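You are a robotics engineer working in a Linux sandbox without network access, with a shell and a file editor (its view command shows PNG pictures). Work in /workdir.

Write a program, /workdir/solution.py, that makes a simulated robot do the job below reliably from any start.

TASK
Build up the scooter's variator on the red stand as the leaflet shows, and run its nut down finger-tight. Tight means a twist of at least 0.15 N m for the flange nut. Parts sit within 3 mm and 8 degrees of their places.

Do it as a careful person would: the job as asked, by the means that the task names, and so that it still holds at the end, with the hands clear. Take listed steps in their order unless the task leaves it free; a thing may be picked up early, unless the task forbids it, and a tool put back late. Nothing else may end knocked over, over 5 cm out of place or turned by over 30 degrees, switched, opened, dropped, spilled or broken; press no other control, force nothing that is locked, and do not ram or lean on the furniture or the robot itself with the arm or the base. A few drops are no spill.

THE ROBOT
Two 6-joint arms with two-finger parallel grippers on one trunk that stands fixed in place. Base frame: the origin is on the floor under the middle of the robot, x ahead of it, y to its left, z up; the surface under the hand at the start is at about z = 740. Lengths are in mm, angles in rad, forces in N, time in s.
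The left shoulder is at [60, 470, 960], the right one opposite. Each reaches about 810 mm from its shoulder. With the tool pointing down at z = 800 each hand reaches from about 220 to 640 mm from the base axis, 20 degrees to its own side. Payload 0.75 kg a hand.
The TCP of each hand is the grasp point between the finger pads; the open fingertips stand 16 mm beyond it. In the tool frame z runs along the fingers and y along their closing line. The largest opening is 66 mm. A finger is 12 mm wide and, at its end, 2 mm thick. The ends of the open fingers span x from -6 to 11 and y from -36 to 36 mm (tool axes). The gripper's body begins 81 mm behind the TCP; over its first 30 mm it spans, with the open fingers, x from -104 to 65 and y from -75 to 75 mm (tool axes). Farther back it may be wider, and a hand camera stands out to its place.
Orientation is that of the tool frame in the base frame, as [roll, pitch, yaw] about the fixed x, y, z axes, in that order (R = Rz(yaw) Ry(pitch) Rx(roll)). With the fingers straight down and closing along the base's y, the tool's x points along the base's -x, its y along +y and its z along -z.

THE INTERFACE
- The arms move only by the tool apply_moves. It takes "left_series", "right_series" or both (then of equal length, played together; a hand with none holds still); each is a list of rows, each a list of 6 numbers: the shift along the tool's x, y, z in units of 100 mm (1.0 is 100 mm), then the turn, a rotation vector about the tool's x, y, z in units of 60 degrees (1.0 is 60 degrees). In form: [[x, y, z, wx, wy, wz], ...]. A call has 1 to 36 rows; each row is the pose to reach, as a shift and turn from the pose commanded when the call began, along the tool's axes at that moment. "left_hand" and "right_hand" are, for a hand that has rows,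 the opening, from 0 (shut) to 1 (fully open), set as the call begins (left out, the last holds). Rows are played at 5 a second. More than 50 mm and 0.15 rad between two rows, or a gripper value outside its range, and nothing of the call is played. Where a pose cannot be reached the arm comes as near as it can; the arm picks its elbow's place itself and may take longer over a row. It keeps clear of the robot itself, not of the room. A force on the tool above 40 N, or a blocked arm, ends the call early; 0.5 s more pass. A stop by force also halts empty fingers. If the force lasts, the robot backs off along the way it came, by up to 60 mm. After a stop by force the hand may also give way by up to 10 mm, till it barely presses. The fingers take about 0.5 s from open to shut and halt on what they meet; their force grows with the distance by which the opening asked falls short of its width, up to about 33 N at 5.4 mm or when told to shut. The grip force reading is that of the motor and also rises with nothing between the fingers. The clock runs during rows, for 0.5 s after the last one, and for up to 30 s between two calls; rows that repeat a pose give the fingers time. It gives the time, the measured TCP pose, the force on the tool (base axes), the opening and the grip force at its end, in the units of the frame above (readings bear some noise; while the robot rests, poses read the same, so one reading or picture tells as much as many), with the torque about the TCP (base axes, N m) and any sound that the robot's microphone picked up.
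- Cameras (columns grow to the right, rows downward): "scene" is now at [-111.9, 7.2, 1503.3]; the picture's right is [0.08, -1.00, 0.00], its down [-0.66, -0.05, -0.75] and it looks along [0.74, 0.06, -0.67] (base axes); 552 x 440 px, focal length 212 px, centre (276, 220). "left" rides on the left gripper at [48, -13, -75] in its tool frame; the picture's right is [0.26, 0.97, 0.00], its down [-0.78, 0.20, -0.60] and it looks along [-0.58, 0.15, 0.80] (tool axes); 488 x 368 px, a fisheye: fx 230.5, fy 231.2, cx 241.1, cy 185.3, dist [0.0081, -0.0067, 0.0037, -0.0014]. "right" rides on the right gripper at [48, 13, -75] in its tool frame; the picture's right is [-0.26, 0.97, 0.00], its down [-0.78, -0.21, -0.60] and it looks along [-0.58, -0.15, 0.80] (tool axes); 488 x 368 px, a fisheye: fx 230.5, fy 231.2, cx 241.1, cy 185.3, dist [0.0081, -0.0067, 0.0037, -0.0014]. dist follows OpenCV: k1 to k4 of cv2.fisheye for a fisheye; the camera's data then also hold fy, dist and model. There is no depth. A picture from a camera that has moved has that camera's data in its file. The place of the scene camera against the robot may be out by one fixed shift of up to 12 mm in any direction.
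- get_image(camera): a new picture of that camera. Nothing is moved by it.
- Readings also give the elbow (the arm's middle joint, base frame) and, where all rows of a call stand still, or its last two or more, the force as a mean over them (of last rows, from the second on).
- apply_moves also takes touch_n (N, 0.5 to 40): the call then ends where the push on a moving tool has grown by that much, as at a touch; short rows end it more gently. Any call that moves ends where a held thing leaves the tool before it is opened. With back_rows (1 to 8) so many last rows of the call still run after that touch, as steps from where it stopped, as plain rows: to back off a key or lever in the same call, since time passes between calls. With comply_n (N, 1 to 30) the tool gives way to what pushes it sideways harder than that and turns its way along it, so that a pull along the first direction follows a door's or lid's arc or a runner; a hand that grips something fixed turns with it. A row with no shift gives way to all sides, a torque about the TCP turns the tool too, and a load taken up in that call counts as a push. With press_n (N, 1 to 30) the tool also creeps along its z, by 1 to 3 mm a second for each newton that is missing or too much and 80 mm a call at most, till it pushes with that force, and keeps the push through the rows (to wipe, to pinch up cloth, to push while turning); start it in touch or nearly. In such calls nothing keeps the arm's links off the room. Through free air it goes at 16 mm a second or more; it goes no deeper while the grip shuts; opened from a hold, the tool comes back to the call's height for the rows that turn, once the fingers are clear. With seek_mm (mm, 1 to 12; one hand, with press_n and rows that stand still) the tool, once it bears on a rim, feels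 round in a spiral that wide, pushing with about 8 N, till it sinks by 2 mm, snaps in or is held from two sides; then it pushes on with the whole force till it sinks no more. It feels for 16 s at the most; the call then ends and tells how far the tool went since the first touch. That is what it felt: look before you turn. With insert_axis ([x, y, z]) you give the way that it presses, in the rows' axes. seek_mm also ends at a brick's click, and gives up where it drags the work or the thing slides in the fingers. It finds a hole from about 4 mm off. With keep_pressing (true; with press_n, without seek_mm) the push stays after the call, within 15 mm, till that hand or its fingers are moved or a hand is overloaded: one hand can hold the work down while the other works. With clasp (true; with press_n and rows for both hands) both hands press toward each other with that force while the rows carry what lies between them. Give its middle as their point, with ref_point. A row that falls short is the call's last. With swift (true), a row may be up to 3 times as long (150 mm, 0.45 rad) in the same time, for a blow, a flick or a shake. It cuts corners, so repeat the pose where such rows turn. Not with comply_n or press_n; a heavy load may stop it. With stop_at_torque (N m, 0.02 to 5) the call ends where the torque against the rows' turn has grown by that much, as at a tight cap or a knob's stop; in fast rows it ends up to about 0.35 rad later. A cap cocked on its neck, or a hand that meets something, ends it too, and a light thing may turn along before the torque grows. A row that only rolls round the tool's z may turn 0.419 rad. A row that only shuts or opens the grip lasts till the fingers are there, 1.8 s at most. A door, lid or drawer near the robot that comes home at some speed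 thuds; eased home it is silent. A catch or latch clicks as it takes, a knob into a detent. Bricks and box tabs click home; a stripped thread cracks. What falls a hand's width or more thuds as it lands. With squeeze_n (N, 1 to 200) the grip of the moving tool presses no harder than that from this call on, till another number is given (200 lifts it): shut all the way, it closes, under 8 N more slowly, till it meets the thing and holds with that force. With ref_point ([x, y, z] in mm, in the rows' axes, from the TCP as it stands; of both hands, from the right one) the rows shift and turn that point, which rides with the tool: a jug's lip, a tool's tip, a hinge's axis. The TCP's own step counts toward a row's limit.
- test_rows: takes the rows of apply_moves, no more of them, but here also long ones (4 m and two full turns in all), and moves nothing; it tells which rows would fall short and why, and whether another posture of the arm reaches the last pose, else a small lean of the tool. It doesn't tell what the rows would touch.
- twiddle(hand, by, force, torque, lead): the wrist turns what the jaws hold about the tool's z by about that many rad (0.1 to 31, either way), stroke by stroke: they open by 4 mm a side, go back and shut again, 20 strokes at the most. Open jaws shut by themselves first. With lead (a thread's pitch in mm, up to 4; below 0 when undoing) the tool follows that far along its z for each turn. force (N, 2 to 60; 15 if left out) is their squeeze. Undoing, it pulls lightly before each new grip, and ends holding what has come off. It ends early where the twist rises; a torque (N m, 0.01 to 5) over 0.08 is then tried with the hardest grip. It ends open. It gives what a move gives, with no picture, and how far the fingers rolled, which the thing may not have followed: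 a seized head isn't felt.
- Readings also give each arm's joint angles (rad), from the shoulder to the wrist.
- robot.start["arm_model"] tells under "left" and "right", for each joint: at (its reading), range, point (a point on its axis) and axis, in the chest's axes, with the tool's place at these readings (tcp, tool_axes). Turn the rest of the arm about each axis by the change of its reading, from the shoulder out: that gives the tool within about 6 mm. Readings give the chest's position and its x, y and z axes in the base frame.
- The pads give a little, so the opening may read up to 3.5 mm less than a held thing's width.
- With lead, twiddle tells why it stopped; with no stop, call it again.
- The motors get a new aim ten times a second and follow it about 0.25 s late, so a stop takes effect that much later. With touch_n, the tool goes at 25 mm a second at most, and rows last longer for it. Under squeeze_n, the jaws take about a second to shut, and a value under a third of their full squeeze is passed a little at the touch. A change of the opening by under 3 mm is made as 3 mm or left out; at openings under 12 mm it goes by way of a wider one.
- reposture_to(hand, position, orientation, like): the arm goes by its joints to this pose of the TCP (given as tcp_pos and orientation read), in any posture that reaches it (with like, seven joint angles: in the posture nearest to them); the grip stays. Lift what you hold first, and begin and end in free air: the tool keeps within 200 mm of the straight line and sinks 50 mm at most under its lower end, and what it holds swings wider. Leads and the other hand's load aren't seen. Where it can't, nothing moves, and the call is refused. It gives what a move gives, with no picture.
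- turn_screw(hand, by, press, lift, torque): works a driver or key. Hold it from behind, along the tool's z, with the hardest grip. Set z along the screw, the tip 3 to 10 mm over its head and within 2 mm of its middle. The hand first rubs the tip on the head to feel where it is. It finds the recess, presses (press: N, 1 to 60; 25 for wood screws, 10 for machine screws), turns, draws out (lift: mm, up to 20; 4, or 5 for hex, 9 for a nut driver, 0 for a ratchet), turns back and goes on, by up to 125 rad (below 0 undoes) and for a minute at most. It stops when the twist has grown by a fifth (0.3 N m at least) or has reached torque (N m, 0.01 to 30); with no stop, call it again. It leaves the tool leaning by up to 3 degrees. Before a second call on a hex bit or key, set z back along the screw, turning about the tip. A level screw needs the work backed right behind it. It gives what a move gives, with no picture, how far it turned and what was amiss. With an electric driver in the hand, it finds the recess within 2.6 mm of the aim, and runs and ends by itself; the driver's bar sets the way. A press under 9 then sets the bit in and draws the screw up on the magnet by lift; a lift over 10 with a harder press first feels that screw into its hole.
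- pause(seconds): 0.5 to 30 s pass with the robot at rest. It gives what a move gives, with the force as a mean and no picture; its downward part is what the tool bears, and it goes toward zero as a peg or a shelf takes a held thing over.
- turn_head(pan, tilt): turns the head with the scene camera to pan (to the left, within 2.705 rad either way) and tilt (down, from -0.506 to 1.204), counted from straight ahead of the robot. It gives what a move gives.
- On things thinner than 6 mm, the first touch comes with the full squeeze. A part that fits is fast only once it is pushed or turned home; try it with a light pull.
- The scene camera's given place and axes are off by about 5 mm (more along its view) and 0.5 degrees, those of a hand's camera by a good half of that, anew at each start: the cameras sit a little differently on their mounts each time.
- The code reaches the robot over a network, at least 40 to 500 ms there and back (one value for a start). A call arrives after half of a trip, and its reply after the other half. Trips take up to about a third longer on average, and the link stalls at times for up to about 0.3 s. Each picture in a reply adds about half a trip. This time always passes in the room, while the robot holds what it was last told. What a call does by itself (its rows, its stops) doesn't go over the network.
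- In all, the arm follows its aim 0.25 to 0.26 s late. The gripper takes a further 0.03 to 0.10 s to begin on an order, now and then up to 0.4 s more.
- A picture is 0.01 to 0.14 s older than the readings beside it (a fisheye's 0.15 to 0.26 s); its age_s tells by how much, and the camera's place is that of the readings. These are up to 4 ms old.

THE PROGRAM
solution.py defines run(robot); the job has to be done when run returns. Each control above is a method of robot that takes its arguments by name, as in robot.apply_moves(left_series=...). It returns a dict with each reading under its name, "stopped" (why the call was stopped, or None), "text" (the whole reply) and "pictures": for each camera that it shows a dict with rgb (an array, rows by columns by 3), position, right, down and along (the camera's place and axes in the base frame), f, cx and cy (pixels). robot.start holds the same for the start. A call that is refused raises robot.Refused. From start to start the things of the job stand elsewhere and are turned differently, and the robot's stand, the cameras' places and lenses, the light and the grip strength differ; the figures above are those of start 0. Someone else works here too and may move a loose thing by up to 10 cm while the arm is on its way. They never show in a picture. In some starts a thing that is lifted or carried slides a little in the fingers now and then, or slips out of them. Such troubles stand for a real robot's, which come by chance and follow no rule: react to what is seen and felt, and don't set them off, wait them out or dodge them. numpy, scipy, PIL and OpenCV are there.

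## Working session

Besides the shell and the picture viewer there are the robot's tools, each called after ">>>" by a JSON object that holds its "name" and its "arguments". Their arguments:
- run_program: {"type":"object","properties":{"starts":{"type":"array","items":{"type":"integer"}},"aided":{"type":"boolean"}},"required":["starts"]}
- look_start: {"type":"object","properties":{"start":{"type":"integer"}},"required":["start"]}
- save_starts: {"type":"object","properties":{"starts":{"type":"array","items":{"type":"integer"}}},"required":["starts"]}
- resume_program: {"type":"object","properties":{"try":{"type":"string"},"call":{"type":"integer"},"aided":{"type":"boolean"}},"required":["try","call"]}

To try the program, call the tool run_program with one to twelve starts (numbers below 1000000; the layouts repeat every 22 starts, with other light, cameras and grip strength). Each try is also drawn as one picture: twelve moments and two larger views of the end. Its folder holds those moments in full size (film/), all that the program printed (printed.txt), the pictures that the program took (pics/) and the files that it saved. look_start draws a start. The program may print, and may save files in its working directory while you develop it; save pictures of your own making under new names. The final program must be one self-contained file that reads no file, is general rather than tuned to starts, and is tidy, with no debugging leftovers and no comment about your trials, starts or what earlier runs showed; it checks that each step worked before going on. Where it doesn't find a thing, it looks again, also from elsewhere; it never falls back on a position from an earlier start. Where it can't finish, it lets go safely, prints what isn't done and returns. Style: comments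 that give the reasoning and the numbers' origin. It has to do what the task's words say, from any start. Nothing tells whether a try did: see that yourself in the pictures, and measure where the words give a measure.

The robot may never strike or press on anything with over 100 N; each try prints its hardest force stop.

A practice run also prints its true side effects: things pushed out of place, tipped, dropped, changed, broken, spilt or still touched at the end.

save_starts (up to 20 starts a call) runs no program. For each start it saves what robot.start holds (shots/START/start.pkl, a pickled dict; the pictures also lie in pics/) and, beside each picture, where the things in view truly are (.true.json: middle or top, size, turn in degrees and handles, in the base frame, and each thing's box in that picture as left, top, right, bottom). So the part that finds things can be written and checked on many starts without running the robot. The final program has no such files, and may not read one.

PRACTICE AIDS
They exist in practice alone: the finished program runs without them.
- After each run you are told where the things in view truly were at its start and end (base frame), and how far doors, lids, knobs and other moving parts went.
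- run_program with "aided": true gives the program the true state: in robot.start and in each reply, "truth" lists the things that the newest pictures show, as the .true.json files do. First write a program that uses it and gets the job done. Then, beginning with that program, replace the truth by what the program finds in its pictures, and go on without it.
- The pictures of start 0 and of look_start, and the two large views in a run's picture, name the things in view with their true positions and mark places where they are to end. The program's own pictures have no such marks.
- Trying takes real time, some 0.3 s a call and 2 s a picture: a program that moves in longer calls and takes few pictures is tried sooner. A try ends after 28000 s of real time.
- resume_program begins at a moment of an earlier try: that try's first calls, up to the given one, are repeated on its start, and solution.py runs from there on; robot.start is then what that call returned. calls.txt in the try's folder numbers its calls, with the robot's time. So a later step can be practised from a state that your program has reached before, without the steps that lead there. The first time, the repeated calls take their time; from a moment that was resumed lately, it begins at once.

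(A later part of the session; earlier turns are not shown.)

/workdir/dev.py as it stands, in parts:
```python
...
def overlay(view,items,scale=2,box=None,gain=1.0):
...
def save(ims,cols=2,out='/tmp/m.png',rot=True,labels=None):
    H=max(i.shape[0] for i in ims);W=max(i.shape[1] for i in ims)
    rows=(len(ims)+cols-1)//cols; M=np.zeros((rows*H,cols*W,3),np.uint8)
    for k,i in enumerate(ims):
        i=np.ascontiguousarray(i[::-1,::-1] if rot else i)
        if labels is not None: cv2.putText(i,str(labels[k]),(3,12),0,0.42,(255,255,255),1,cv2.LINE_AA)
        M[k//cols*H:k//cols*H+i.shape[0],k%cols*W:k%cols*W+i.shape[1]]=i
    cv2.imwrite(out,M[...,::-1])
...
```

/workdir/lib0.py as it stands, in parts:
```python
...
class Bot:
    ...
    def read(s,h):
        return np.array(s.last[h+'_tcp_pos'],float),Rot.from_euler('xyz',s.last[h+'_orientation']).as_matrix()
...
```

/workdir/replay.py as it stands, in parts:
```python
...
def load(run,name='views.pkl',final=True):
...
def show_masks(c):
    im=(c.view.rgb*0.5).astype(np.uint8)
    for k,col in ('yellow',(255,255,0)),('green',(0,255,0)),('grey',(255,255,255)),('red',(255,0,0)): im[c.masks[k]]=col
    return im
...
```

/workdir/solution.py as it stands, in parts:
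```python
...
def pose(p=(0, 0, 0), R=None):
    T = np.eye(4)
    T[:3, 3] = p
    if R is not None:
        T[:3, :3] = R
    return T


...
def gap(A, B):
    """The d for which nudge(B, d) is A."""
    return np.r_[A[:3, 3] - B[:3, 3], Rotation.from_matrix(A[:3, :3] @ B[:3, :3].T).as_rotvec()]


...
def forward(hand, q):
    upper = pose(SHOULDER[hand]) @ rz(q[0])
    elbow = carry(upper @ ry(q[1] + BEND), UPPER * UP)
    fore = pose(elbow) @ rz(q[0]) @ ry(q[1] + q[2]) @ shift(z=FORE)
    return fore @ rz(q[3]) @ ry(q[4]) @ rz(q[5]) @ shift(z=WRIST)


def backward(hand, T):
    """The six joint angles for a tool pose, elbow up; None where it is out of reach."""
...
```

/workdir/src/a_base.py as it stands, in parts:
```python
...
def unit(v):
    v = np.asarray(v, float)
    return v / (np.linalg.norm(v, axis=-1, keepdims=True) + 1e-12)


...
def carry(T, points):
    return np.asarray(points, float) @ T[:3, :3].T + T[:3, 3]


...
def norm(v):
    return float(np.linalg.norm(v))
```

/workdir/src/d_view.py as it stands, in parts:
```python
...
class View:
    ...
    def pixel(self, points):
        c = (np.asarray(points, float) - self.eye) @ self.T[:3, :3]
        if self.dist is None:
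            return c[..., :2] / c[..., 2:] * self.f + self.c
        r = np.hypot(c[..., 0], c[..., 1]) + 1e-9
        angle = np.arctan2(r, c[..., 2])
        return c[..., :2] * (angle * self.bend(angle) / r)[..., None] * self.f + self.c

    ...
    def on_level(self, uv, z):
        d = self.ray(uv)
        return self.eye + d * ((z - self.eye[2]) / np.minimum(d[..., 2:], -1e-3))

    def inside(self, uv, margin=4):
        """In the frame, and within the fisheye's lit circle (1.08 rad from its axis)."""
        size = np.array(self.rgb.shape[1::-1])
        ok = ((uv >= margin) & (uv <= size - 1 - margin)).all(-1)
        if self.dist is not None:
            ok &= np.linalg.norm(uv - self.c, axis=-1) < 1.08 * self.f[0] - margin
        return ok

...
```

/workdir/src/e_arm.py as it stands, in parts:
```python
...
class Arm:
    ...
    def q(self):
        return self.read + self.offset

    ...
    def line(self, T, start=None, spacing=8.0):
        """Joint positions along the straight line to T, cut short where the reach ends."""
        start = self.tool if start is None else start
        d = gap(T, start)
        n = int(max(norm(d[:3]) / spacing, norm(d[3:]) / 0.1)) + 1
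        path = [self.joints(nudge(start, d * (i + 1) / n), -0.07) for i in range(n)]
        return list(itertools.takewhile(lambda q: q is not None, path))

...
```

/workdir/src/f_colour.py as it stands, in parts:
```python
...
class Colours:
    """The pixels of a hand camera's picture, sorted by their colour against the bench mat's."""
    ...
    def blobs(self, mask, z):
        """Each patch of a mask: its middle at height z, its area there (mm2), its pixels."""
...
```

```bash
cd /workdir && cat runs/020_start22/printed.txt && python3 -c "
import pickle,numpy as np
L=pickle.load(open('runs/020_start22/log.pkl','rb'))
f=lambda a:' '.join('%5.1f'%x for x in a*1e3)
print('need | dcmd | dread | lag after')
for i in list(range(8,24))+list(range(72,84)):
    h,c0,r0,c1,r1,need,ja=L[i]
    print('%2d'%i,f(need[:5]),'|',f((c1-c0)[:5]),'|',f((r1-r0)[:5]),'|',f((r1-c1)[:5]),'|',f((ja-L[i-1][6])[[1,3,5]]))
"
```

```text
rep [1.0, 0.93, 0.97, 1.11] [1.78, 1.3, 1.07, 2.77] [[-4.0, 4.0, -3.0, -1.0, -8.0, -5.0], [3.0, 51.0, 20.0, 1.0, 4.0, -1.0]]
rep [0.74, 0.84, 0.79, 1.32] [2.86, 1.67, 3.44, 3.97] [[-4.0, 6.0, -5.0, -4.0, -5.0, -9.0], [3.0, 51.0, 17.0, 5.0, 6.0, 3.0]]
rows [1.0, 0.85, 0.8, 0.85] [2.11, 0.97, 0.84, 3.63] [[-3.0, 5.0, -2.0, 0.0, -5.0, -2.0], [4.0, 48.0, 16.0, 2.0, 2.0, 3.0]]
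rows [0.93, 1.0, 1.25, 0.92] [1.27, 1.57, 2.05, 1.61] [[-2.0, 7.0, 3.0, -1.0, 4.0, 2.0], [3.0, 49.0, 12.0, -2.0, 0.0, 3.0]]
need | dcmd | dread | lag after
 8  -4.1   4.4  -3.2  -0.9   1.1 |  -9.6  40.9 -15.0   0.0   2.2 |  -4.6   0.7  -0.7   0.7   0.3 |   1.5   4.8  13.5   2.0  -0.8 |   0.0   1.0   0.0
 9   0.5   3.7  -2.5  -1.7   0.8 |   0.0   2.2  -1.5   0.1   0.0 |  -1.5   4.3  -4.5   1.5   3.6 |  -0.1   6.9  10.6   3.5   2.8 |   5.0  -7.0   4.0
10   2.1  -0.6   2.0  -3.2  -2.8 |   5.2   0.0  13.6  -1.9  -1.2 |   2.8   0.6  -0.4  -5.4  -1.3 |  -2.4   7.5  -3.4  -0.0   2.7 |   0.0   0.0   0.0
11  -0.7  -1.2   2.3   2.2  -1.5 |   0.0 -41.4   1.4   3.8  -0.9 |   0.5   0.1   7.9  -0.4  -2.2 |  -1.9  49.0   3.1  -4.2   1.4 |   0.0   7.0  -2.0
12  -6.8  -2.3  -5.7   2.6   1.8 | -10.4  -1.7 -14.0   1.5   3.7 |  -4.9   0.5  -8.4   5.9   4.4 |   3.5  51.3   8.6   0.2   2.1 |   0.0  -5.0   2.0
13  -1.8  -2.8   2.8  -3.3  -2.6 |  -1.1  -1.7  10.5  -4.0  -2.2 |  -2.9  -4.2   3.3   1.5  -2.9 |   1.8  48.8   1.4   5.7   1.4 |  -3.0   0.0   0.0
14   1.0   1.4  -0.6  -4.8   0.3 |   5.5  43.5   0.0  -2.9   0.0 |   0.0   0.7  -1.5  -6.0   0.6 |  -3.7   5.9  -0.1   2.5   1.9 |   0.0   2.0  -2.0
15   1.0   0.8   0.9   1.2  -0.3 |   0.6   0.0   0.0   4.9   0.0 |   3.0   3.5   0.8  -1.4  -0.3 |  -1.3   9.4   0.7  -3.7   1.6 |   3.0   0.0   2.0
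16   2.3  -7.8  20.3   2.6 -14.9 |   3.1 -47.8  19.8   1.5 -14.9 |   1.4  -4.1  13.2   4.3  -6.3 |  -3.0  53.1  -5.9  -1.0  10.2 |  -3.0  12.0  -7.0
17   0.9  -3.7   7.1  -1.7  -8.7 |   0.0  -2.2   4.3  -5.7  -5.2 |   0.4  -7.9  13.2  -3.0 -15.7 |  -2.6  47.4   3.0   1.7  -0.3 |  -7.0  14.0 -16.0
18   0.5   4.2  -6.0   1.3   7.0 |   0.0  45.4 -12.8   4.7   5.6 |   0.5  -0.2   0.3   0.1   0.0 |  -2.1   1.9  16.0  -2.9  -5.8 |  -2.0   0.0   0.0
19  -0.0   4.3  -6.3   1.2   6.9 |   0.0   2.6  -3.8   0.7   4.2 |   1.6   4.7  -3.7  -1.4   3.0 |  -0.5   4.0  16.1  -5.0  -7.0 |   4.0  -2.0   2.0
20  -7.4   9.6 -23.1   2.6  14.5 | -10.0   9.8 -22.1   1.6  12.9 |  -6.4  15.5 -31.3   4.0  24.2 |   3.2   9.7   6.9  -2.6   4.2 |  17.0 -31.0  24.0
21  -1.0  -5.9   8.1  -1.4  -9.7 |   0.0 -45.3  14.5  -6.2  -8.0 |  -2.3  -2.5   5.2   0.4  -7.3 |   0.9  52.5  -2.4   4.0   4.9 |  -2.0   2.0  -5.0
22   1.3  -3.4   2.9  -1.8  -2.4 |   4.8  -2.1   1.8  -1.1  -1.4 |  -0.3  -2.7  -0.2   0.0  -0.7 |  -4.3  51.8  -4.3   5.1   5.6 |  -3.0   3.0  -3.0
23   1.7  -0.7   3.1  -1.8  -1.6 |   1.0   0.0   1.9  -1.1  -1.0 |   2.2  -0.4   0.1  -3.6   0.4 |  -3.2  51.5  -6.1   2.6   7.0 |  -2.0   0.0   0.0
72  -3.4   0.5  -6.6   1.1   7.4 |  -4.9   0.0 -17.3   0.7  11.6 |  -2.6  -1.4  -4.0   2.6   7.0 |   3.3  48.3  14.9  -1.2  -4.1 |  -3.0  -1.0   5.0
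73  -0.8   1.9  -2.6  -1.5   0.5 |   0.0  43.8  -1.6  -2.7   0.0 |  -2.1   3.6  -7.3  -1.2   5.2 |   1.2   8.1   9.2   0.3   1.2 |   3.0  -7.0   5.0
74   1.4  -1.7   4.6  -0.2  -4.8 |   4.9 -42.8  13.9   0.0  -6.8 |   1.0  -2.7   6.7   0.0  -7.5 |  -2.7  48.2   2.0   0.3   0.4 |  -1.0   7.0  -7.0
75   0.4   1.0  -2.1  -0.3   2.8 |   0.0  41.7 -11.1   0.0   7.1 |   1.4  -0.8   0.4  -1.6   2.9 |  -1.3   5.6  13.6  -1.3  -3.7 |   0.0   0.0   2.0
76  -6.6   0.8  -2.7   1.4   0.9 | -10.9   0.0  -1.6   1.8   0.0 |  -6.6   2.6  -3.8   3.3   3.3 |   3.1   8.3  11.4   0.2  -0.5 |   0.0  -2.0   2.0
77  -0.0  -1.8   1.2  -1.9  -2.4 |   0.0 -42.1  11.4  -2.0  -4.4 |  -0.7  -2.8   2.9  -3.4  -2.2 |   2.4  47.5   2.9  -1.2   1.7 |   0.0   0.0   0.0
78   0.6   1.1  -1.7   1.4  -0.2 |   0.0  42.2 -10.7   0.8   0.0 |  -0.8  -0.8   0.0   2.8  -3.5 |   1.6   4.5  13.6   0.8  -1.7 |  -2.0   0.0  -4.0
79   1.4   1.9  -1.7  -1.4   3.3 |   5.6   1.1  -1.0   0.0   5.3 |   0.9   4.3  -4.2   0.0   3.5 |  -3.0   7.7  10.5   0.7  -3.6 |   3.0  -2.0   4.0
80   4.8  -7.5  22.6  -1.4 -15.2 |   4.6 -47.8  30.9  -0.8 -20.5 |   5.6  -7.7  22.3  -2.0 -16.9 |  -2.1  47.7   2.0  -0.4  -0.0 |  -6.0  23.0 -19.0
81  -0.7   0.2   0.3   0.6   1.7 |   0.0   0.0   0.0   0.0   5.3 |   1.5  -2.2   3.4  -1.5  -1.0 |  -0.6  45.5   5.4  -1.9  -6.3 |  -2.0   0.0   2.0
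82  -2.2   2.4  -3.2   2.1   2.7 |  -5.9  41.2  -9.3  -0.0   1.6 |  -2.9   1.4  -2.2   4.0   5.8 |   2.3   5.7  12.5   2.1  -2.2 |   2.0  -2.0   5.0
83   0.7   1.0  -1.0  -1.9  -3.1 |   0.0   0.6  -0.6   0.4  -5.9 |   0.2   3.1  -5.1  -2.6   0.3 |   2.5   8.1   8.0  -0.9   4.0 |   1.0  -3.0   0.0
```

```bash
cd /workdir && python3 -c "
import pickle,numpy as np,glob
import solution as S
np.set_printoptions(suppress=True,linewidth=200,precision=2)
L=pickle.load(open('runs/020_start22/log.pkl','rb'))
R=np.array([l[4] for l in L]); J=np.array([l[6] for l in L])[:,[0,1,3,4,5,6]]
print(R[0],J[0],R[40],J[40])
for sl in slice(0,32),slice(32,64):
    D=(R[sl]-J[sl]*np.sign(R[sl]*J[sl]).mean(0).round())*1e3
    print(D.mean(0),D.std(0))
    G=np.array([S.gap(S.forward('right',r),S.forward('right',j)) for r,j in zip(R[sl],J[sl]*[1,1,1,1,1,1])])
    print('pose-ja',G.mean(0)*[1,1,1,1e3,1e3,1e3],G.std(0)*[1,1,1,1e3,1e3,1e3])
print(J[8:16]*1e3)
for f in sorted(glob.glob('shots/*/start.pkl'))[:3]:
    s=pickle.load(open(f,'rb'))
    for h in 'left','right':
        T=S.pose(s[h+'_tcp_pos'],S.Rotation.from_euler('xyz',s[h+'_orientation']).as_matrix())
        print(h,S.backward(h,T).round(3).tolist(),s[h+'_joint angles'])
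"
```

```text
[ 1.01  0.75  1.08 -0.02  1.33  0.98] [ 1.01  0.76  1.07 -0.02  1.33  0.98] [ 0.47  0.74  1.32 -0.08  0.61  0.08] [ 0.47  0.74  1.32 -0.08  0.61  0.08]
[-0.12 -1.45  2.2  -0.57 -0.91  1.1 ] [0.6  0.89 1.52 0.83 1.38 0.9 ]
pose-ja [-0.   -0.34  0.14 -0.15 -0.57 -1.05] [0.27 0.23 0.38 1.04 0.91 0.77]
[ 0.27 -1.46  2.22 -0.84 -1.07  1.53] [0.71 0.6  1.24 1.5  1.2  2.02]
pose-ja [-0.32 -0.07  0.19  0.19 -0.34 -0.6 ] [0.37 0.35 0.48 0.93 0.95 1.08]
[[1018.  745. 1094.  -21. 1319.  984.]
 [1018.  750. 1087.  -21. 1323.  990.]
 [1019.  750. 1087.  -24. 1323.  991.]
 [1021.  750. 1094.  -26. 1321.  988.]
 [1014.  750. 1089.  -17. 1323.  979.]
 [1012.  747. 1089.  -17. 1323.  981.]
 [1012.  747. 1091.  -24. 1321.  984.]
 [1016.  750. 1091.  -24. 1323.  986.]]
left [-0.905, 0.288, 1.241, 0.0, 1.626, -0.906] [0.904, 0.29, 0.0, 1.239, 0.0, 1.627, 0.902]
right [0.911, 0.321, 1.373, -0.001, 1.46, 0.911] [0.911, 0.323, 0.0, 1.372, 0.0, 1.459, 0.909]
left [-0.907, 0.302, 1.367, -0.002, 1.486, -0.906] [0.908, 0.304, 0.0, 1.363, 0.002, 1.487, 0.906]
right [0.805, 0.506, 1.164, -0.0, 1.486, 0.801] [0.805, 0.508, 0.0, 1.162, 0.0, 1.487, 0.801]
left [-0.886, 0.185, 1.348, 0.001, 1.618, -0.887] [0.887, 0.188, 0.0, 1.344, 0.0, 1.62, 0.885]
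right [0.738, 0.251, 1.476, 0.001, 1.426, 0.736] [0.738, 0.253, 0.0, 1.473, 0.0, 1.428, 0.735]
```

```bash
cd /workdir && cat replay.py dev.py && cat tab.py | head -30
```

```text
exec(open('/workdir/dev.py').read())
class FakeArm:
    def __init__(s,hand): s.hand=hand; s.mat=None; s.side=1 if hand=='left' else -1
def load(run,name='views.pkl',final=True):
    D=pickle.load(open(f'/workdir/runs/{run}/{name}','rb'))
    arms={h:FakeArm(h) for h in HANDS}; V=[]
    _VIEWS.clear()
    for d in D:
        a=arms[d['hand']]; a.offset=d['offset'].copy(); a.mount=d['mount']; a.told_mount=d['told']; a.width=d['width']
        a.held=(SHAPES[d['held'][0]],d['held'][1]) if d['held'] else None
        v=HandView(d['pic'],a,d['read']); v.marks=d['marks']; v.T0=d['T']; V.append(v)
    return arms,V
def show_masks(c):
    im=(c.view.rgb*0.5).astype(np.uint8)
    for k,col in ('yellow',(255,255,0)),('green',(0,255,0)),('grey',(255,255,255)),('red',(255,0,0)): im[c.masks[k]]=col
    return im
def marks(v,scale=2,box=None,gain=1.0):
    return overlay(v,[((STAND if k=='stand' else SHAPES[k]),v.T@T) for k,T,_ in v.marks],scale,box,gain)
def gallery(V,idx=None,r=55,scale=3,cols=6,out='/tmp/m.png',plain=False,gain=1.0,skip=('stand',)):
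    ims=[];lab=[]
    for v in V:
        if idx is not None and v.index not in idx: continue
        m=[x for x in v.marks if x[0] not in skip]
        if not m: continue
        c=v.pixel((v.T@m[0][1])[:3,3])
        if plain: ims.append(overlay(v,[],scale,(c,r),gain)); lab.append(v.index)
        ims.append(marks(v,scale,(c,r),gain)); lab.append('%d %s'%(v.index,m[0][2]))
    if out: save(ims,cols=cols,labels=lab,out=out)
    return ims,lab
import glob,pickle,json,sys,time
for f in sorted(glob.glob('/workdir/src/*.py')): exec(compile(open(f).read(),f,'exec'))
exec(open('/workdir/devhook.py').read())
np.set_printoptions(suppress=True,linewidth=200,precision=2)
def camT(p):
    u,_,v=np.linalg.svd(np.c_[p['right'],p['down'],p['along']]); return pose(p['position'],u@v)
def overlay(view,items,scale=2,box=None,gain=1.0):
    im=cv2.resize(np.clip(view.rgb*gain,0,255).astype(np.uint8),None,fx=scale,fy=scale,interpolation=cv2.INTER_CUBIC)
    for k,(shape,T) in enumerate(items):
        pts,_=view.edges(shape,T)
        for uv in (view.pixel(carry(T,pts))+0.5)*scale-0.5:
            cv2.circle(im,(int(uv[0]*16),int(uv[1]*16)),10,[(255,0,255),(255,0,0),(0,0,255),(0,255,255)][k%4],-1,cv2.LINE_AA,4)
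    if box is not None:
        c,r=box; c=(np.array(c)*scale).astype(int); r=int(r*scale)
        im=cv2.copyMakeBorder(im,2*r,2*r,2*r,2*r,0); c=np.clip(c,-r,[im.shape[1]-3*r-2*r+r,im.shape[0]-3*r-2*r+r])+2*r; im=im[c[1]-r:c[1]+r,c[0]-r:c[0]+r]
    return im
def save(ims,cols=2,out='/tmp/m.png',rot=True,labels=None):
    H=max(i.shape[0] for i in ims);W=max(i.shape[1] for i in ims)
    rows=(len(ims)+cols-1)//cols; M=np.zeros((rows*H,cols*W,3),np.uint8)
    for k,i in enumerate(ims):
        i=np.ascontiguousarray(i[::-1,::-1] if rot else i)
        if labels is not None: cv2.putText(i,str(labels[k]),(3,12),0,0.42,(255,255,255),1,cv2.LINE_AA)
        M[k//cols*H:k//cols*H+i.shape[0],k%cols*W:k%cols*W+i.shape[1]]=i
    cv2.imwrite(out,M[...,::-1])
def refine(make,params,obs,free,spans=(4,3,2,2,1.5),prior=None,psig=2.0):
    """obs: list of [views, T]; params dict -> jointly refined with the poses. make(params, spacing-frozen)"""
    names=list(free); p0=dict(params)
    prior=spread(20,10) if prior is None else prior
    T0=[o[1].copy() for o in obs]
    for span in spans:
        sh=make(params); alt=[]
        for n in names:
            for eps in (0.01,-0.01):
                q=dict(params); q[n]+=eps; s2=make(q)
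                if len(s2.points)==len(sh.points): break
            alt.append((s2,eps))
        N=len(names)+6*len(obs); Js=[];rs=[];ws=[]
        for k,(views,T) in enumerate(obs):
          for v in views:
            eye=carry(inv(T),v.eye); allp,allt=sh.edges(eye); pts,tan=v.edges(sh,T)
            if len(pts)==0: continue
            idx=np.argmin(np.linalg.norm(allp[None]-pts[:,None],axis=2)+np.linalg.norm(allt[None]-tan[:,None],axis=2),1)
            w=carry(T,pts); uv,nr=v.across(w,tan@T[:3,:3].T); off,cl=v.find_edges(uv,nr,span)
            push=np.stack([((v.pixel(w+0.1*e)-uv)*nr).sum(1)/0.1 for e in np.eye(3)],1)
            J=np.zeros((len(pts),N)); J[:,len(names)+6*k:len(names)+6*k+6]=np.c_[push,np.cross(w-T[:3,3],push)]
            for j,(s2,eps) in enumerate(alt):
                e2=s2.edges(eye)[0]
                if len(e2)==len(allp): J[:,j]=(((e2[idx]-pts)/eps@T[:3,:3].T)*push).sum(1)
            Js.append(J);rs.append(off);ws.append(cl)
        J,r,cl=map(np.concatenate,(Js,rs,ws)); P=np.zeros((N,N)); g=np.zeros(N)
        for j,n in enumerate(names): P[j,j]=psig**-2; g[j]=p0[n]-params[n]
        for k,o in enumerate(obs): s=slice(len(names)+6*k,len(names)+6*k+6); P[s,s]=prior[k] if isinstance(prior,list) else prior; g[s]=gap(T0[k],o[1])
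        d=np.zeros(N)
        for _ in range(5):
            w=cl/(1+((r-J@d)/(0.2*span+0.1))**2)**2/0.49; H=J.T@(J*w[:,None])+P; d=np.linalg.solve(H,J.T@(w*r)+P@g)
        params=dict(params)
        for j,n in enumerate(names): params[n]+=d[j]
        for k,o in enumerate(obs): o[1]=nudge(o[1],d[len(names)+6*k:len(names)+6*k+6])
    sd=np.sqrt(np.diag(np.linalg.inv(H)))
    print(', '.join('%s=%.2f(%.2f)'%(n,params[n],sd[j]) for j,n in enumerate(names)),'agree %.2f'%((cl*(abs(r-J@d)<0.8)).mean()))
    return params
import json,glob,sys
def things(s):
    out=[]
    for c in ('scene','left','right'):
        T=json.load(open(f'shots/{s}/pics/000_{c}.true.json'))['things']
        for t in T:
            t={k:v for k,v in t.items() if k!='box'}
            if t not in out: out.append(t)
    return out
if __name__=='__main__':
  for s in map(int,sys.argv[1:]):
    T=things(s)
    print('---',s)
    d={}
    for t in T:
        if 'size' not in t: print('   ??',t); continue
        d.setdefault(t['name'],[]).append('(%d,%d,%d y%d t%d)'%(*t['centre'],t['yaw'],t['tilt']))
    for k,v in d.items(): print('  ',k[:6],len(v),' '.join(v))
```

```bash
cd /workdir && cat > t27.py <<'EOF'
exec(open('replay.py').read())
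arms,V=load('016_start22')
p=np.array([412,-284,746.]); ims=[];lab=[]
for v in V[:28]:
    if v.arm.hand!='right': continue
    uv=v.pixel(p)
    if v.index>=26: uv=v.pixel(carry(v.tool,(0,0,13)))
    if not v.inside(uv): continue
    c=Colours(v); m=copy.copy(v); m.rgb=show_masks(c).astype(np.float32)
    ims+= [overlay(v,[],3,(uv,30)),overlay(m,[],3,(uv,30))]; lab+=[v.index,'%d'%norm(p-v.eye)]
    print(v.index,[(q.round().tolist(),round(a)) for q,a,_ in c.blobs(c.masks['yellow'],753) if norm(q-p)<40], np.round(v.arm.mat,2))
save(ims,cols=6,labels=lab)
EOF
python3 t27.py
```

```text
4 [([410.0, -290.0, 753.0], 58)] [ -0.22   0.12 128.13]
7 [([413.0, -269.0, 753.0], 90), ([416.0, -283.0, 753.0], 38)] [ -0.23   0.12 131.32]
12 [([411.0, -286.0, 753.0], 223)] [ -0.23   0.12 119.6 ]
20 [([408.0, -288.0, 753.0], 64), ([418.0, -278.0, 753.0], 40)] [ -0.22   0.12 139.4 ]
23 [([413.0, -275.0, 753.0], 235)] [ -0.23   0.13 116.79]
24 [([411.0, -282.0, 753.0], 289)] [ -0.23   0.13 119.2 ]
25 [([412.0, -278.0, 753.0], 278)] [ -0.22   0.13 120.52]
26 [] [ -0.22   0.13 127.63]
27 [] [ -0.23   0.13 120.89]
```

View /tmp/m.png

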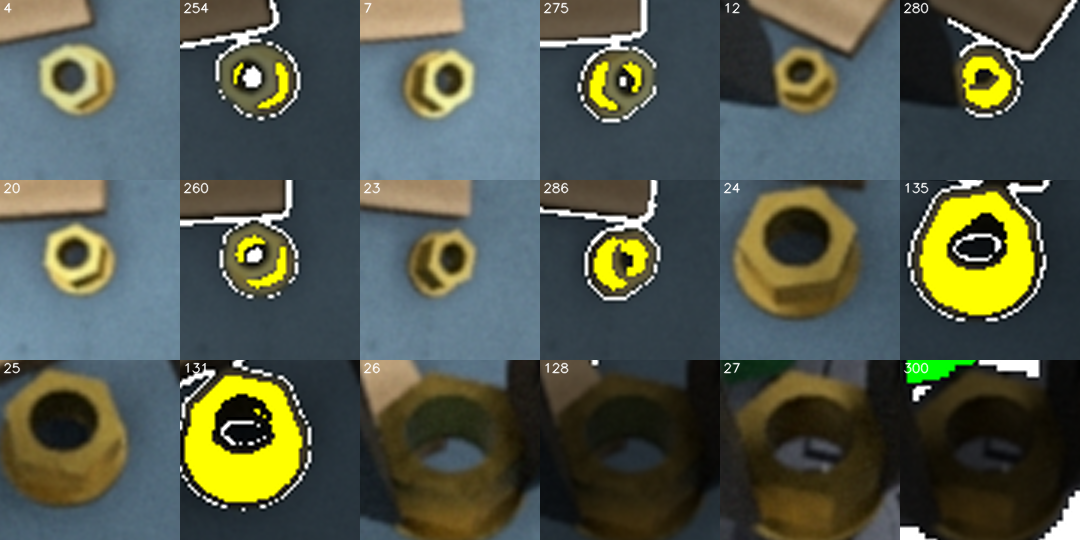

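```bash
cd /workdir && cat > t28.py <<'EOF'
exec(open('replay.py').read())
arms,V=load('016_start22')
p=np.array([412,-284,746.5]); H=np.zeros((400,400,3))
def rb(v):
    soft=cv2.GaussianBlur(v.rgb,(0,0),0.7); l=np.log(soft+8); return l[...,0]-l[...,1]-v.arm.mat[0],l[...,2]-l[...,1]-v.arm.mat[1],soft[...,1]/v.arm.mat[2]
def add(r,b,ch):
    x=np.clip((r+0.3)*300,0,399).astype(int); y=np.clip((0.1-b)*300,0,399).astype(int); np.add.at(H,(y,x,ch),1)
for v in V[:26]:
    c=Colours(v); r,b,l=rb(v)
    blobs=[px for q,a,px in c.blobs(c.masks['yellow'],753) if norm(q-p)<30]
    if blobs and v.arm.hand=='right':
        pts=np.argwhere(np.any(blobs,0))[:,::-1]; m=np.zeros(r.shape,np.uint8); cv2.fillPoly(m,[cv2.convexHull(pts)],1); m=m>0
        add(r[m],b[m],0)
    pts=v.on_level(np.dstack(np.indices(r.shape)[::-1]),749)
    m=c.open&(abs(pts[...,0]-540)<65)&((abs(pts[...,1]+185)<65)|(abs(pts[...,1]-265)<65))
    add(r[m],b[m],1)
im=(np.log1p(H)/np.log1p(H.max((0,1))+1)*255).astype(np.uint8); im[...,0]=np.clip(H[...,0]*120,0,255)
im=cv2.resize(im,None,fx=2,fy=2,interpolation=0)
for t in np.arange(-0.2,1.01,0.2):
    x=int((t+0.3)*600); cv2.line(im,(x,0),(x,799),(70,70,70)); cv2.putText(im,'%.1f'%t,(x,12),0,0.4,(255,255,255))
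for t in np.arange(0,-1.3,-0.2):
    y=int((0.1-t)*600); cv2.line(im,(0,y),(799,y),(70,70,70)); cv2.putText(im,'%.1f'%t,(0,y),0,0.4,(255,255,255))
cv2.imwrite('/tmp/m.png',im[...,::-1])
EOF
python3 t28.py
```

```text
(no output)
```

View /tmp/m.png

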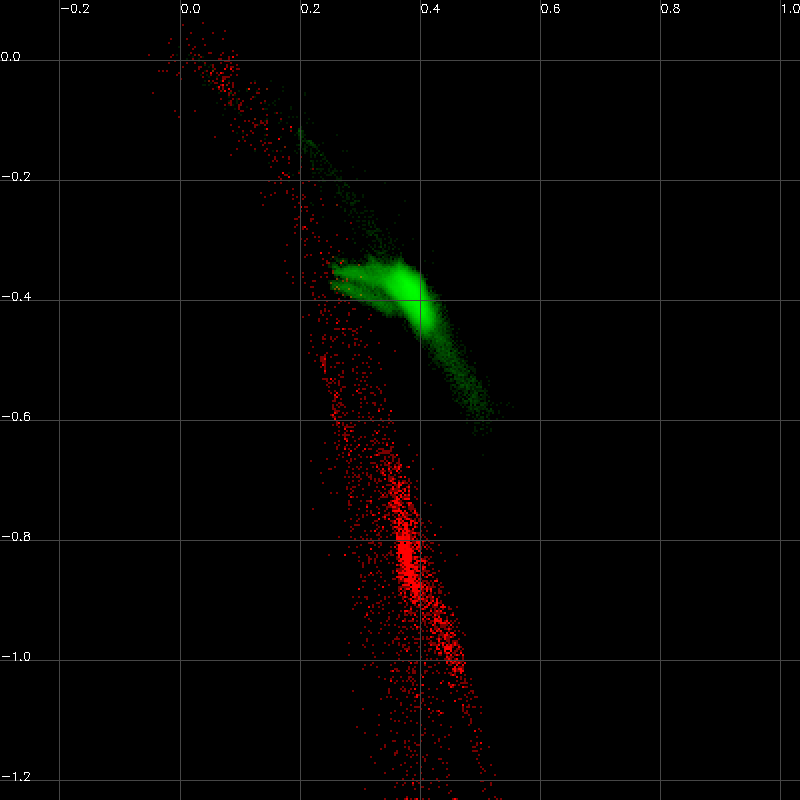

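```bash
cd /workdir && ls runs; ls runs/001*/pics | head -40; ls pics | head; cat runs/001*/printed.txt | head -20; ls exp
```

```text
002_start1
004_start0
005_start44
006_start44
007_start44
008_start44
009_start24
009_start66
010_start24
010_start66
011_start23
012_start22
012_start45
013_start22
014_start22
014_start45
015_start22
016_start22
017_start22
018_start22
019_start22
020_start22
e1.py
e10.py
e11.py
e2.py
e3.py
e4.py
e5.py
e6.py
e7.py
e8.py
e9.pyls: cannot access 'runs/001*/pics': No such file or directory
cat: 'runs/001*/printed.txt': No such file or directory
```

```bash
cd /workdir && ls runs/002_start1/pics | grep png | tr '\n' ' '; echo; ls runs/004_start0/pics | grep png | tr '\n' ' '; echo; head -c 1500 runs/002_start1/solution.py; grep -h "seated" runs/014_start22/printed.txt runs/014_start45/printed.txt runs/015_start22/printed.txt
```

```text
000_left.png 000_right.png 000_scene.png 
000_left.png 000_right.png 000_scene.png 003_left.png 006_left.png 008_left.png 011_left.png 013_left.png 015_left.png 018_left.png 020_left.png 023_left.png 025_left.png 027_left.png 030_scene.png 
  seated boss 21 0.57 0.57 [-0.2 0.9 33.2 | z -0.02 -0.02 1.00 yaw -90.1] (-0.9 -0.2 1.7 | 1.0 1.0 -0.1)
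  seated roller 27 0.48 0.70 [-0.4 32.1 44.2 | z -1.00 -0.02 -0.01 yaw -88.8] (-0.1 3.2 0.4 | 0.3 1.2 0.0)
  seated roller 32 0.70 0.77 [-28.6 -16.7 40.0 | z -0.46 0.88 -0.11 yaw -154.0] (0.8 -1.2 -0.1 | 5.5 -3.8 -0.0)
  seated roller 37 0.46 0.69 [27.9 15.5 42.8 | z -0.49 0.87 -0.04 yaw -150.5] (0.1 1.8 -0.6 | 2.0 -0.5 -0.0)
  seated roller 42 0.60 0.68 [-29.3 17.0 42.1 | z -0.53 -0.84 0.10 yaw -32.4] (-1.9 1.1 -0.1 | -5.6 -2.5 0.0)
  seated roller 48 0.50 0.56 [27.0 -14.6 44.8 | z 0.53 0.85 -0.06 yaw 151.5] (-1.8 3.6 0.9 | 3.6 1.1 -0.0)
  seated roller 54 0.54 0.61 [-0.7 -30.9 43.3 | z 1.00 0.01 0.02 yaw 89.8] (-0.2 2.6 -0.7 | -1.5 -0.1 0.0)
  seated boss 26 0.60 0.60 [0.2 -0.0 29.5 | z 0.02 0.05 1.00 yaw 45.0] (0.1 -0.2 -2.0 | -1.3 2.8 -0.0)
  seated roller 36 0.73 0.79 [-28.7 17.1 39.7 | z -0.43 -0.90 -0.08 yaw -25.6] (-1.4 -1.3 -0.5 | 4.7 4.4 0.0)
  seated roller 42 0.70 0.75 [29.2 -15.5 40.2 | z 0.52 0.85 0.09 yaw 148.6] (-1.0 -0.8 1.2 | -5.2 -1.4 0.0)
  seated roller 47 0.45 0.65 [-27.7 -15.2 42.8 | z -0.45 0.89 0.06 yaw -153.4] (-0.4 1.8 0.7 | -3.4 -3.4 -0.0)
  seated roller 52 0.40 0.59 [-0.2 -32.0 42.8 | z 1.00 -0.00 -0.03 yaw 90.0] (-0.0 1.8 -0.2 | 1.8 -0.0 0.0)
  seated roller 63 0.41 0.60 [26.2 16.0 40.4 | z 0.48 -0.88 -0.02 yaw 28.9] (-1.3 -0.6 -0.8 | 1.3 -1.1 0.0)
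  seated roller 72 0.55 0.62 [-0.1 30.3 45.0 | z -1.00 0.02 -0.01 yaw -91.2] (1.7 4.0 0.1 | 0.4 -1.2 -0.0)
  seated plate 7 0.80 0.90 [-0.7 -0.2 60.0 | z 0.00 0.00 1.00 yaw 120.3] (0.2 0.7 1.0 | 0.3 0.1 0.3)
  seated slide 15 0.66 0.78 [-24.4 43.5 55.7 | z 0.03 0.03 1.00 yaw 119.5] (-0.1 -0.6 -1.6 | 2.3 0.8 -0.6)
  seated slide 22 0.78 0.89 [50.1 0.6 57.3 | z -0.05 -0.01 1.00 yaw 1.6] (0.1 0.6 0.0 | 0.6 -3.0 1.6)
  seated slide 29 0.66 0.79 [-26.1 -44.1 56.9 | z 0.06 -0.02 1.00 yaw -122.7] (1.2 -0.5 -0.4 | -3.5 -1.1 -2.8)head: cannot open 'runs/002_start1/solution.py' for reading: No such file or directory
```

```bash
cd /workdir && cat > t29.py <<'EOF'
exec(open('replay.py').read())
best=[]
for f in glob.glob('runs/*/pics/*_left.json')+glob.glob('runs/004*/pics/*_right.json'):
    if not any(k in f for k in('004_','005_','006_')): continue
    d=json.load(open(f)); p=np.array(d['position']); a=np.array(d['along']); t=np.array([750,40,870.])-p
    if a@unit(t)>0.75: best.append((norm(t),f))
print(sorted(best)[:6])
EOF
python3 t29.py
```

```text
[(197.51118955644006, 'runs/004_start0/pics/015_left.json'), (202.5469328328622, 'runs/004_start0/pics/011_left.json'), (206.7169562469417, 'runs/004_start0/pics/013_left.json'), (231.43681643161273, 'runs/004_start0/pics/008_left.json'), (238.47987336460912, 'runs/004_start0/pics/006_left.json'), (271.7585325247397, 'runs/004_start0/pics/003_left.json')]
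```

```bash
cd /workdir && python3 -c "
import cv2,numpy as np
ims=[cv2.imread('runs/004_start0/pics/%s_left.png'%n)[::-1,::-1] for n in ('006','011','013','015')]
M=np.vstack([np.hstack(ims[:2]),np.hstack(ims[2:])])
cv2.imwrite('/tmp/m.png',cv2.resize(M,None,fx=1.5,fy=1.5,interpolation=cv2.INTER_CUBIC))"
```

```text
(no output)
```

View /tmp/m.png

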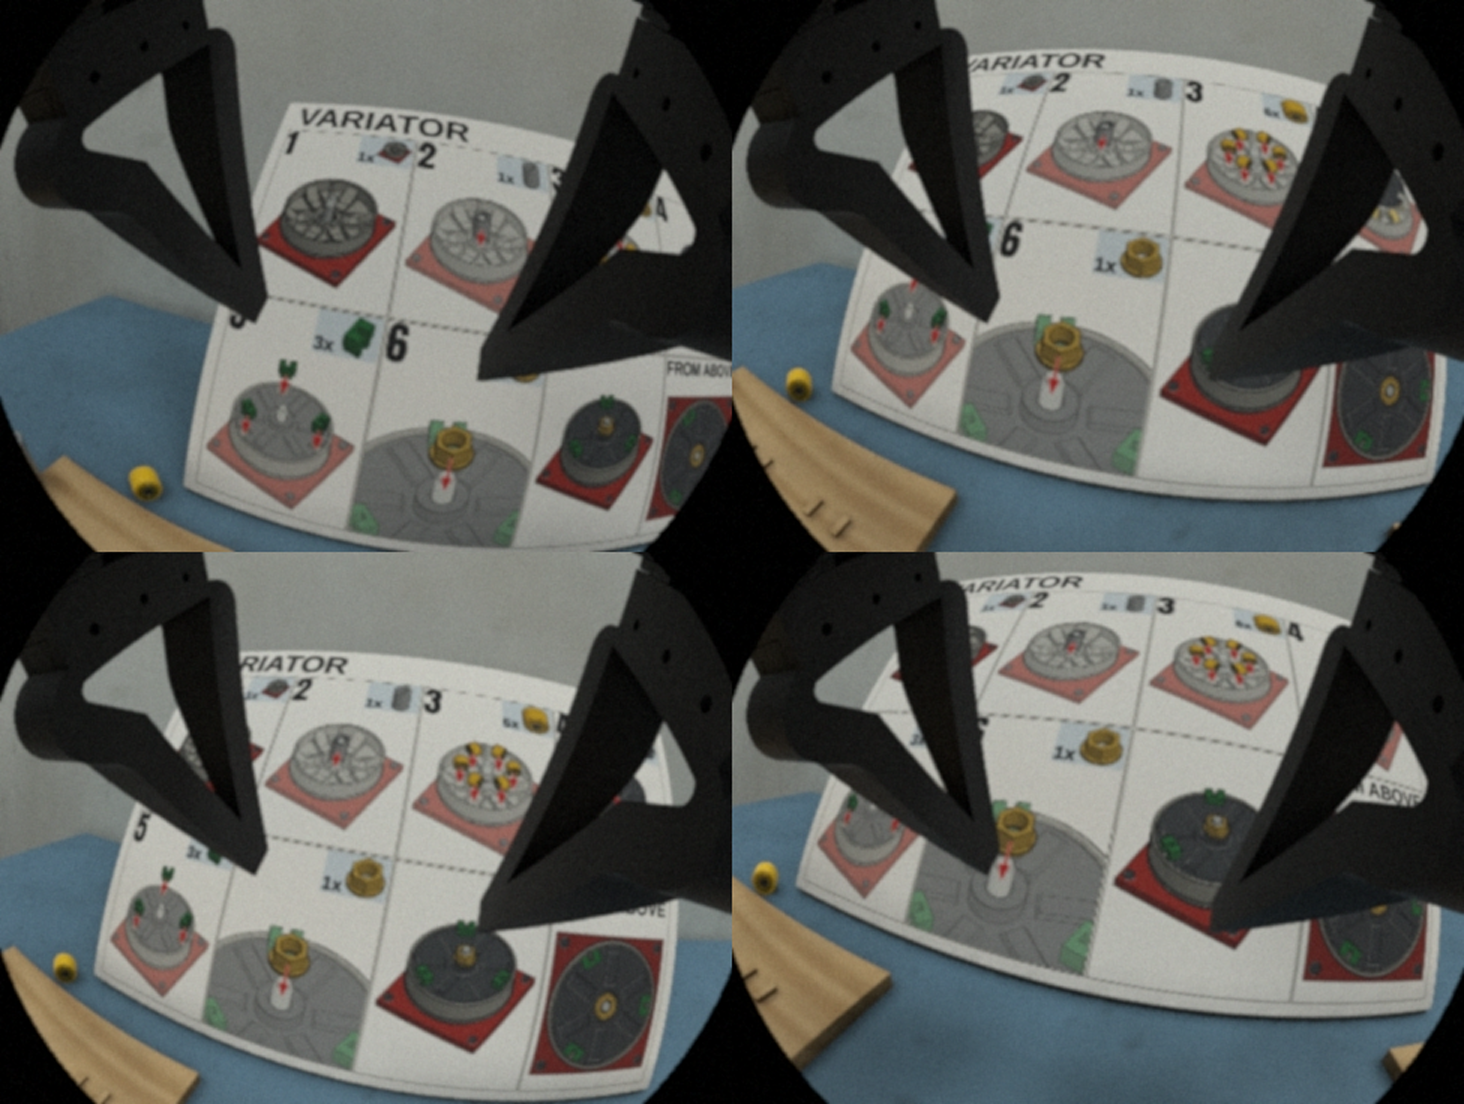

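```bash
cd /workdir && grep -v "examine\|pre-grasp\|at grasp\|CHECK" runs/015_start22/printed.txt | cut -c1-150 | sed -n 1,62p; cat exp/e6.py | head -20; cat t22.py | head -50
```

```text
plan plate cost 5 ('right', 30, 'lean 10', 42, True)
  hold 3 w 29.0 0.77 0.78 318 (-0.1 -0.1 0.0 | 0.1 -0.5 0.3)
  hold 4 w 29.0 0.83 0.85 317 (0.0 -0.0 -0.0 | -0.1 -0.2 0.0)
  stand, partly 0.84 50 (-1.3 -1.3 0.0 | -0.1 -0.0 -0.0)
  over stud (-0.2 -1.4 33.2 | -0.2 0.1 0.1)
  on stud (1.8 1.1 22.3 | 0.1 -0.2 0.2) top 30.5 [3.6, 5.6, 2.5]
  down (1.7 1.2 9.7 | 0.2 -0.2 0.2) [4.1, 4.6, 2.8]
  hold 5 w 29.0 0.76 0.80 316 (-0.0 -0.0 -0.0 | 0.0 -0.6 0.2)
  stand, partly 0.80 118 (-1.3 -1.4 -0.6 | 0.0 0.0 -0.0)
  down (2.0 1.1 1.6 | 0.3 -0.2 -0.1) [3.2, 2.3, 2.2]
  hold 6 w 29.0 0.67 0.71 316 (-0.0 -0.0 0.1 | 0.3 0.0 0.2)
  stand, partly 0.61 236 (-0.6 -0.9 -1.0 | 0.1 0.3 0.0)
  down (0.8 0.9 1.0 | 0.2 -0.4 0.2) [-9.6, -15.8, 0.9]
  stand in 7 right 0.53 662 (-1.3 -1.4 -0.9 | -0.4 0.1 -0.1)
  stand, partly 0.53 664 (-1.2 -1.2 -1.0 | -0.2 0.1 -0.0)
  seated plate 7 0.80 0.90 [-0.7 -0.2 60.0 | z 0.00 0.00 1.00 yaw 120.3] (0.2 0.7 1.0 | 0.3 0.1 0.3)
plan slide cost 2 ('left', 20, 'lean 1', 32, True)
  hold 11 w 19.1 0.88 0.95 105 (0.1 0.1 -0.7 | -0.1 -1.3 -1.0)
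  hold 12 w 19.1 0.77 0.85 95 (-0.4 0.1 0.9 | 0.9 2.2 -0.0)
  stand in 12 left 0.84 345 (-1.2 -0.3 1.2 | -0.0 0.2 -0.1)
  plate 0.74 166 [-0.8 0.1 59.8 | z -0.01 0.00 1.00 yaw 120.4]
  notch [0.5 0.9 2.1]
  over (0.0 0.1 12.7 | 0.2 0.1 0.1)
  down (0.0 -1.4 -1.0 | 0.2 -0.1 -0.4) [2.4, -4.4, 8.9]
  hold 13 w 19.1 0.55 0.66 95 (-0.2 -0.0 0.4 | 0.3 -0.1 0.1)
  stand in 13 left 0.75 301 (-1.2 -0.6 1.5 | -0.2 0.1 -0.2)
   press 10 (0.1 -0.2 -0.1 | -0.1 -0.1 -0.3) [0.6, -1.2, 11.5] {} 
  hold 14 w 19.1 0.56 0.66 95 (0.3 0.0 -0.3 | -0.6 0.7 -0.2)
  stand in 14 left 0.73 302 (-1.1 -0.4 1.3 | -0.2 0.1 -0.2)
  pressed (-0.1 -0.4 -1.2 | -0.1 -0.8 -0.5)
  stand in 15 left 0.79 460 (-0.6 0.0 1.0 | 0.1 0.2 0.2)
  seated slide 15 0.66 0.78 [-24.4 43.5 55.7 | z 0.03 0.03 1.00 yaw 119.5] (-0.1 -0.6 -1.6 | 2.3 0.8 -0.6)
plan slide cost 3 ('left', 20, 'lean 1', 32, True)
  hold 18 w 19.1 0.87 0.97 85 (-0.2 0.4 0.3 | -0.2 0.4 -0.1)
  hold 19 w 19.1 0.84 0.90 98 (0.7 -0.3 -1.5 | -0.2 -0.8 -0.4)
  stand in 19 left 0.94 162 (-1.9 -0.8 0.9 | 0.1 -0.0 -0.0)
  plate 0.90 258 [-0.2 -0.5 59.8 | z 0.00 -0.01 1.00 yaw 118.9]
  notch [-0.2 -1.5  2.4]
  over (0.1 1.7 11.8 | 0.4 -0.2 -0.1)
  down (0.3 0.2 -1.8 | 0.2 -0.1 0.1) [-0.4, -0.5, 6.3]
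  hold 20 w 19.1 0.62 0.72 99 (-0.1 0.0 -0.1 | -0.0 -0.7 0.1)
  stand in 20 left 0.71 140 (-1.0 -1.6 -0.6 | -0.3 -0.2 0.3)
   press 10 (-0.4 -0.3 -2.2 | -0.2 0.1 0.1) [-3.7, 6.1, 13.8] {} 
  hold 21 w 19.1 0.61 0.71 99 (0.2 -0.1 -0.3 | -0.2 0.1 0.1)
  stand in 21 left 0.87 140 (-1.7 -1.1 0.9 | 0.1 0.1 -0.1)
  pressed (-0.7 -0.4 -3.3 | 0.3 -0.7 0.1)
  stand in 22 left 0.82 223 (-1.4 -0.5 0.9 | 0.2 -0.2 -0.1)
  seated slide 22 0.78 0.89 [50.1 0.6 57.3 | z -0.05 -0.01 1.00 yaw 1.6] (0.1 0.6 0.0 | 0.6 -3.0 1.6)
plan slide cost 20 ('left', 20, 'lean 10', 32, True)
  hold 25 w 19.1 0.89 0.97 79 (-1.4 0.5 0.4 | -0.2 0.0 -0.3)
  hold 26 w 19.1 0.85 0.91 82 (0.4 -0.1 -0.7 | 0.1 0.1 -0.1)
  stand in 26 left 0.93 152 (0.3 -0.2 0.8 | 0.0 -0.1 -1.6)
  plate 0.64 254 [-0.4 0.1 59.8 | z 0.00 0.01 1.00 yaw 121.5]
  notch [0.1 0.9 3. ]
  over (-3.4 -0.6 11.2 | -0.1 0.6 0.0)
  down (1.8 0.5 1.5 | -0.2 -0.4 -0.2) [-4.8, 8.7, 3.5]
  hold 27 w 19.1 0.69 0.78 86 (0.4 -0.1 -0.7 | 0.4 0.5 0.1)
  stand in 27 left 0.94 136 (0.0 -0.1 0.9 | 0.0 -0.2 -0.0)
   press 10 (0.2 -0.2 -2.4 | -0.1 -0.1 -0.0) [-3.8, 7.8, 12.8] {} 
  hold 28 w 19.1 0.67 0.74 86 (-0.1 0.0 0.1 | -0.0 0.0 0.1)
  stand in 28 left 0.94 134 (0.3 -0.7 0.8 | -0.1 -0.2 -1.1)
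  pressed (1.3 1.0 -0.5 | -0.5 0.1 -1.0)
def run(robot):
    import traceback
    w=dev_load(Fitter,robot,'/workdir/runs/014_start22/roller5.ck')
    try:
        w.fit_plate(); dev_save(w,'plate')
        for k in range(3): w.fit_slide(); dev_save(w,'slide%d'%k)
    except Exception: traceback.print_exc()
    dev_dump()
exec(open('/workdir/replay.py').read())
import tab
def bench_of(s):
    b=Bench(); T=tab.things(s)
    for t in T:
        n=t['name']
        if n=='parts board':
            c=carry(pose(t['centre'])@rz(t['yaw']*DEG),[(-110,-110,0),(110,-110,0),(110,110,0),(-110,110,0)])[:,:2]
            cv2.fillPoly(b.heights,[np.round((c-GRID[0,0])/CELL)[:,::-1].astype(np.int32)],BOARD)
        elif n=='duster':
            cv2.fillPoly(b.heights,[np.round((np.array(t['corners'])[:,:2]-GRID[0,0])/CELL)[:,::-1].astype(np.int32)],CLOTH)
        elif n=='variator pulley': b.stand=shift(*t['centre'][:2],TABLE)@rz(t['yaw']*DEG)
        elif 'size' in t:
            k={'steel boss':'boss','ramp plate':'plate','roller weight':'roller','slide piece':'slide','flange nut':'nut'}.get(n)
            if not k: continue
            R=rz(t['yaw']*DEG)
            h=t['foot_top_z'][1]-t['foot_top_z'][0]
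            if k=='roller': R=R@(np.eye(4) if h<17 else rx(PI/2))
            elif k=='slide' and abs(t['tilt']-90)<25: R=R@(rx(PI/2) if h>16 else ry(PI/2*(1 if t['yaw']%2 else -1)))
            else: R=R@rx(t['tilt']*DEG)
            b.parts.append(Part(COLOUR[k],levelled(k,pose(t['centre'])@R),k))
    return b
class A(Arm):
    def __init__(s,h): s.hand=h; s.side=1 if h=='left' else -1; s.offset=np.zeros(6)
if __name__=='__main__':
  for s in map(int,sys.argv[1:]):
    w=Fitter.__new__(Fitter); w.bench=b=bench_of(s); w.arms=[A(h) for h in HANDS]; w.planner=P=Planner(b,w.arms)
    t0=time.time(); goal=w.working_place(); arm,T=w.stud_grasp(goal)
    print('==',s,'goal',goal,'room %.0f'%w.slide_room(goal,[]),arm and (arm.hand,round(lean(T))),'block',[p.kind for p in b.parts if w.slide_room(goal,[p.solid],False)<6],'%.1fs'%(time.time()-t0))
    b.stand=shift(*(goal-b.stand[:2,3]))@b.stand
    import io,contextlib
    for k in 'boss','roller','plate','slide','nut':
        for p in [p for p in b.parts if p.kind==k]:
            log=[]; t0=time.time()
            for _ in range(5):
                f=io.StringIO()
                with contextlib.redirect_stdout(f): plan=P.plan(p)
                if plan is None: log.append('NONE at %s'%P6(p.T)); break
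                arm,g,o,direct=plan; log.append('%s%s/%d'%(arm.hand[0],f.getvalue().split()[3],lean(p.T@g.T)))
                if direct: b.fitted.append((k,P.seating(arm,k,g,b.solids(p))[1])); break
                T=P.laying(arm,p,g,P.spots(arm,p),b.solids(p))[1]
                ups=[unit(u) for u,_ in RESTS[k]]+([-UP,unit(T[2,:3]*[1,1,0])] if SYMMETRY[k]==0 else [])
                up=max(ups,key=lambda u:u@T[2,:3]); R=upright(T[:3,:3]@up)@pose(R=T[:3,:3])
                p.T=levelled(k,shift(T[0,3],T[1,3],TABLE+foot(SHAPES[k],R))@R); p.laid+=1
            b.parts.remove(p); print(' ',k,' '.join(log),'%.0fs'%(time.time()-t0),end=';')
    print()
```

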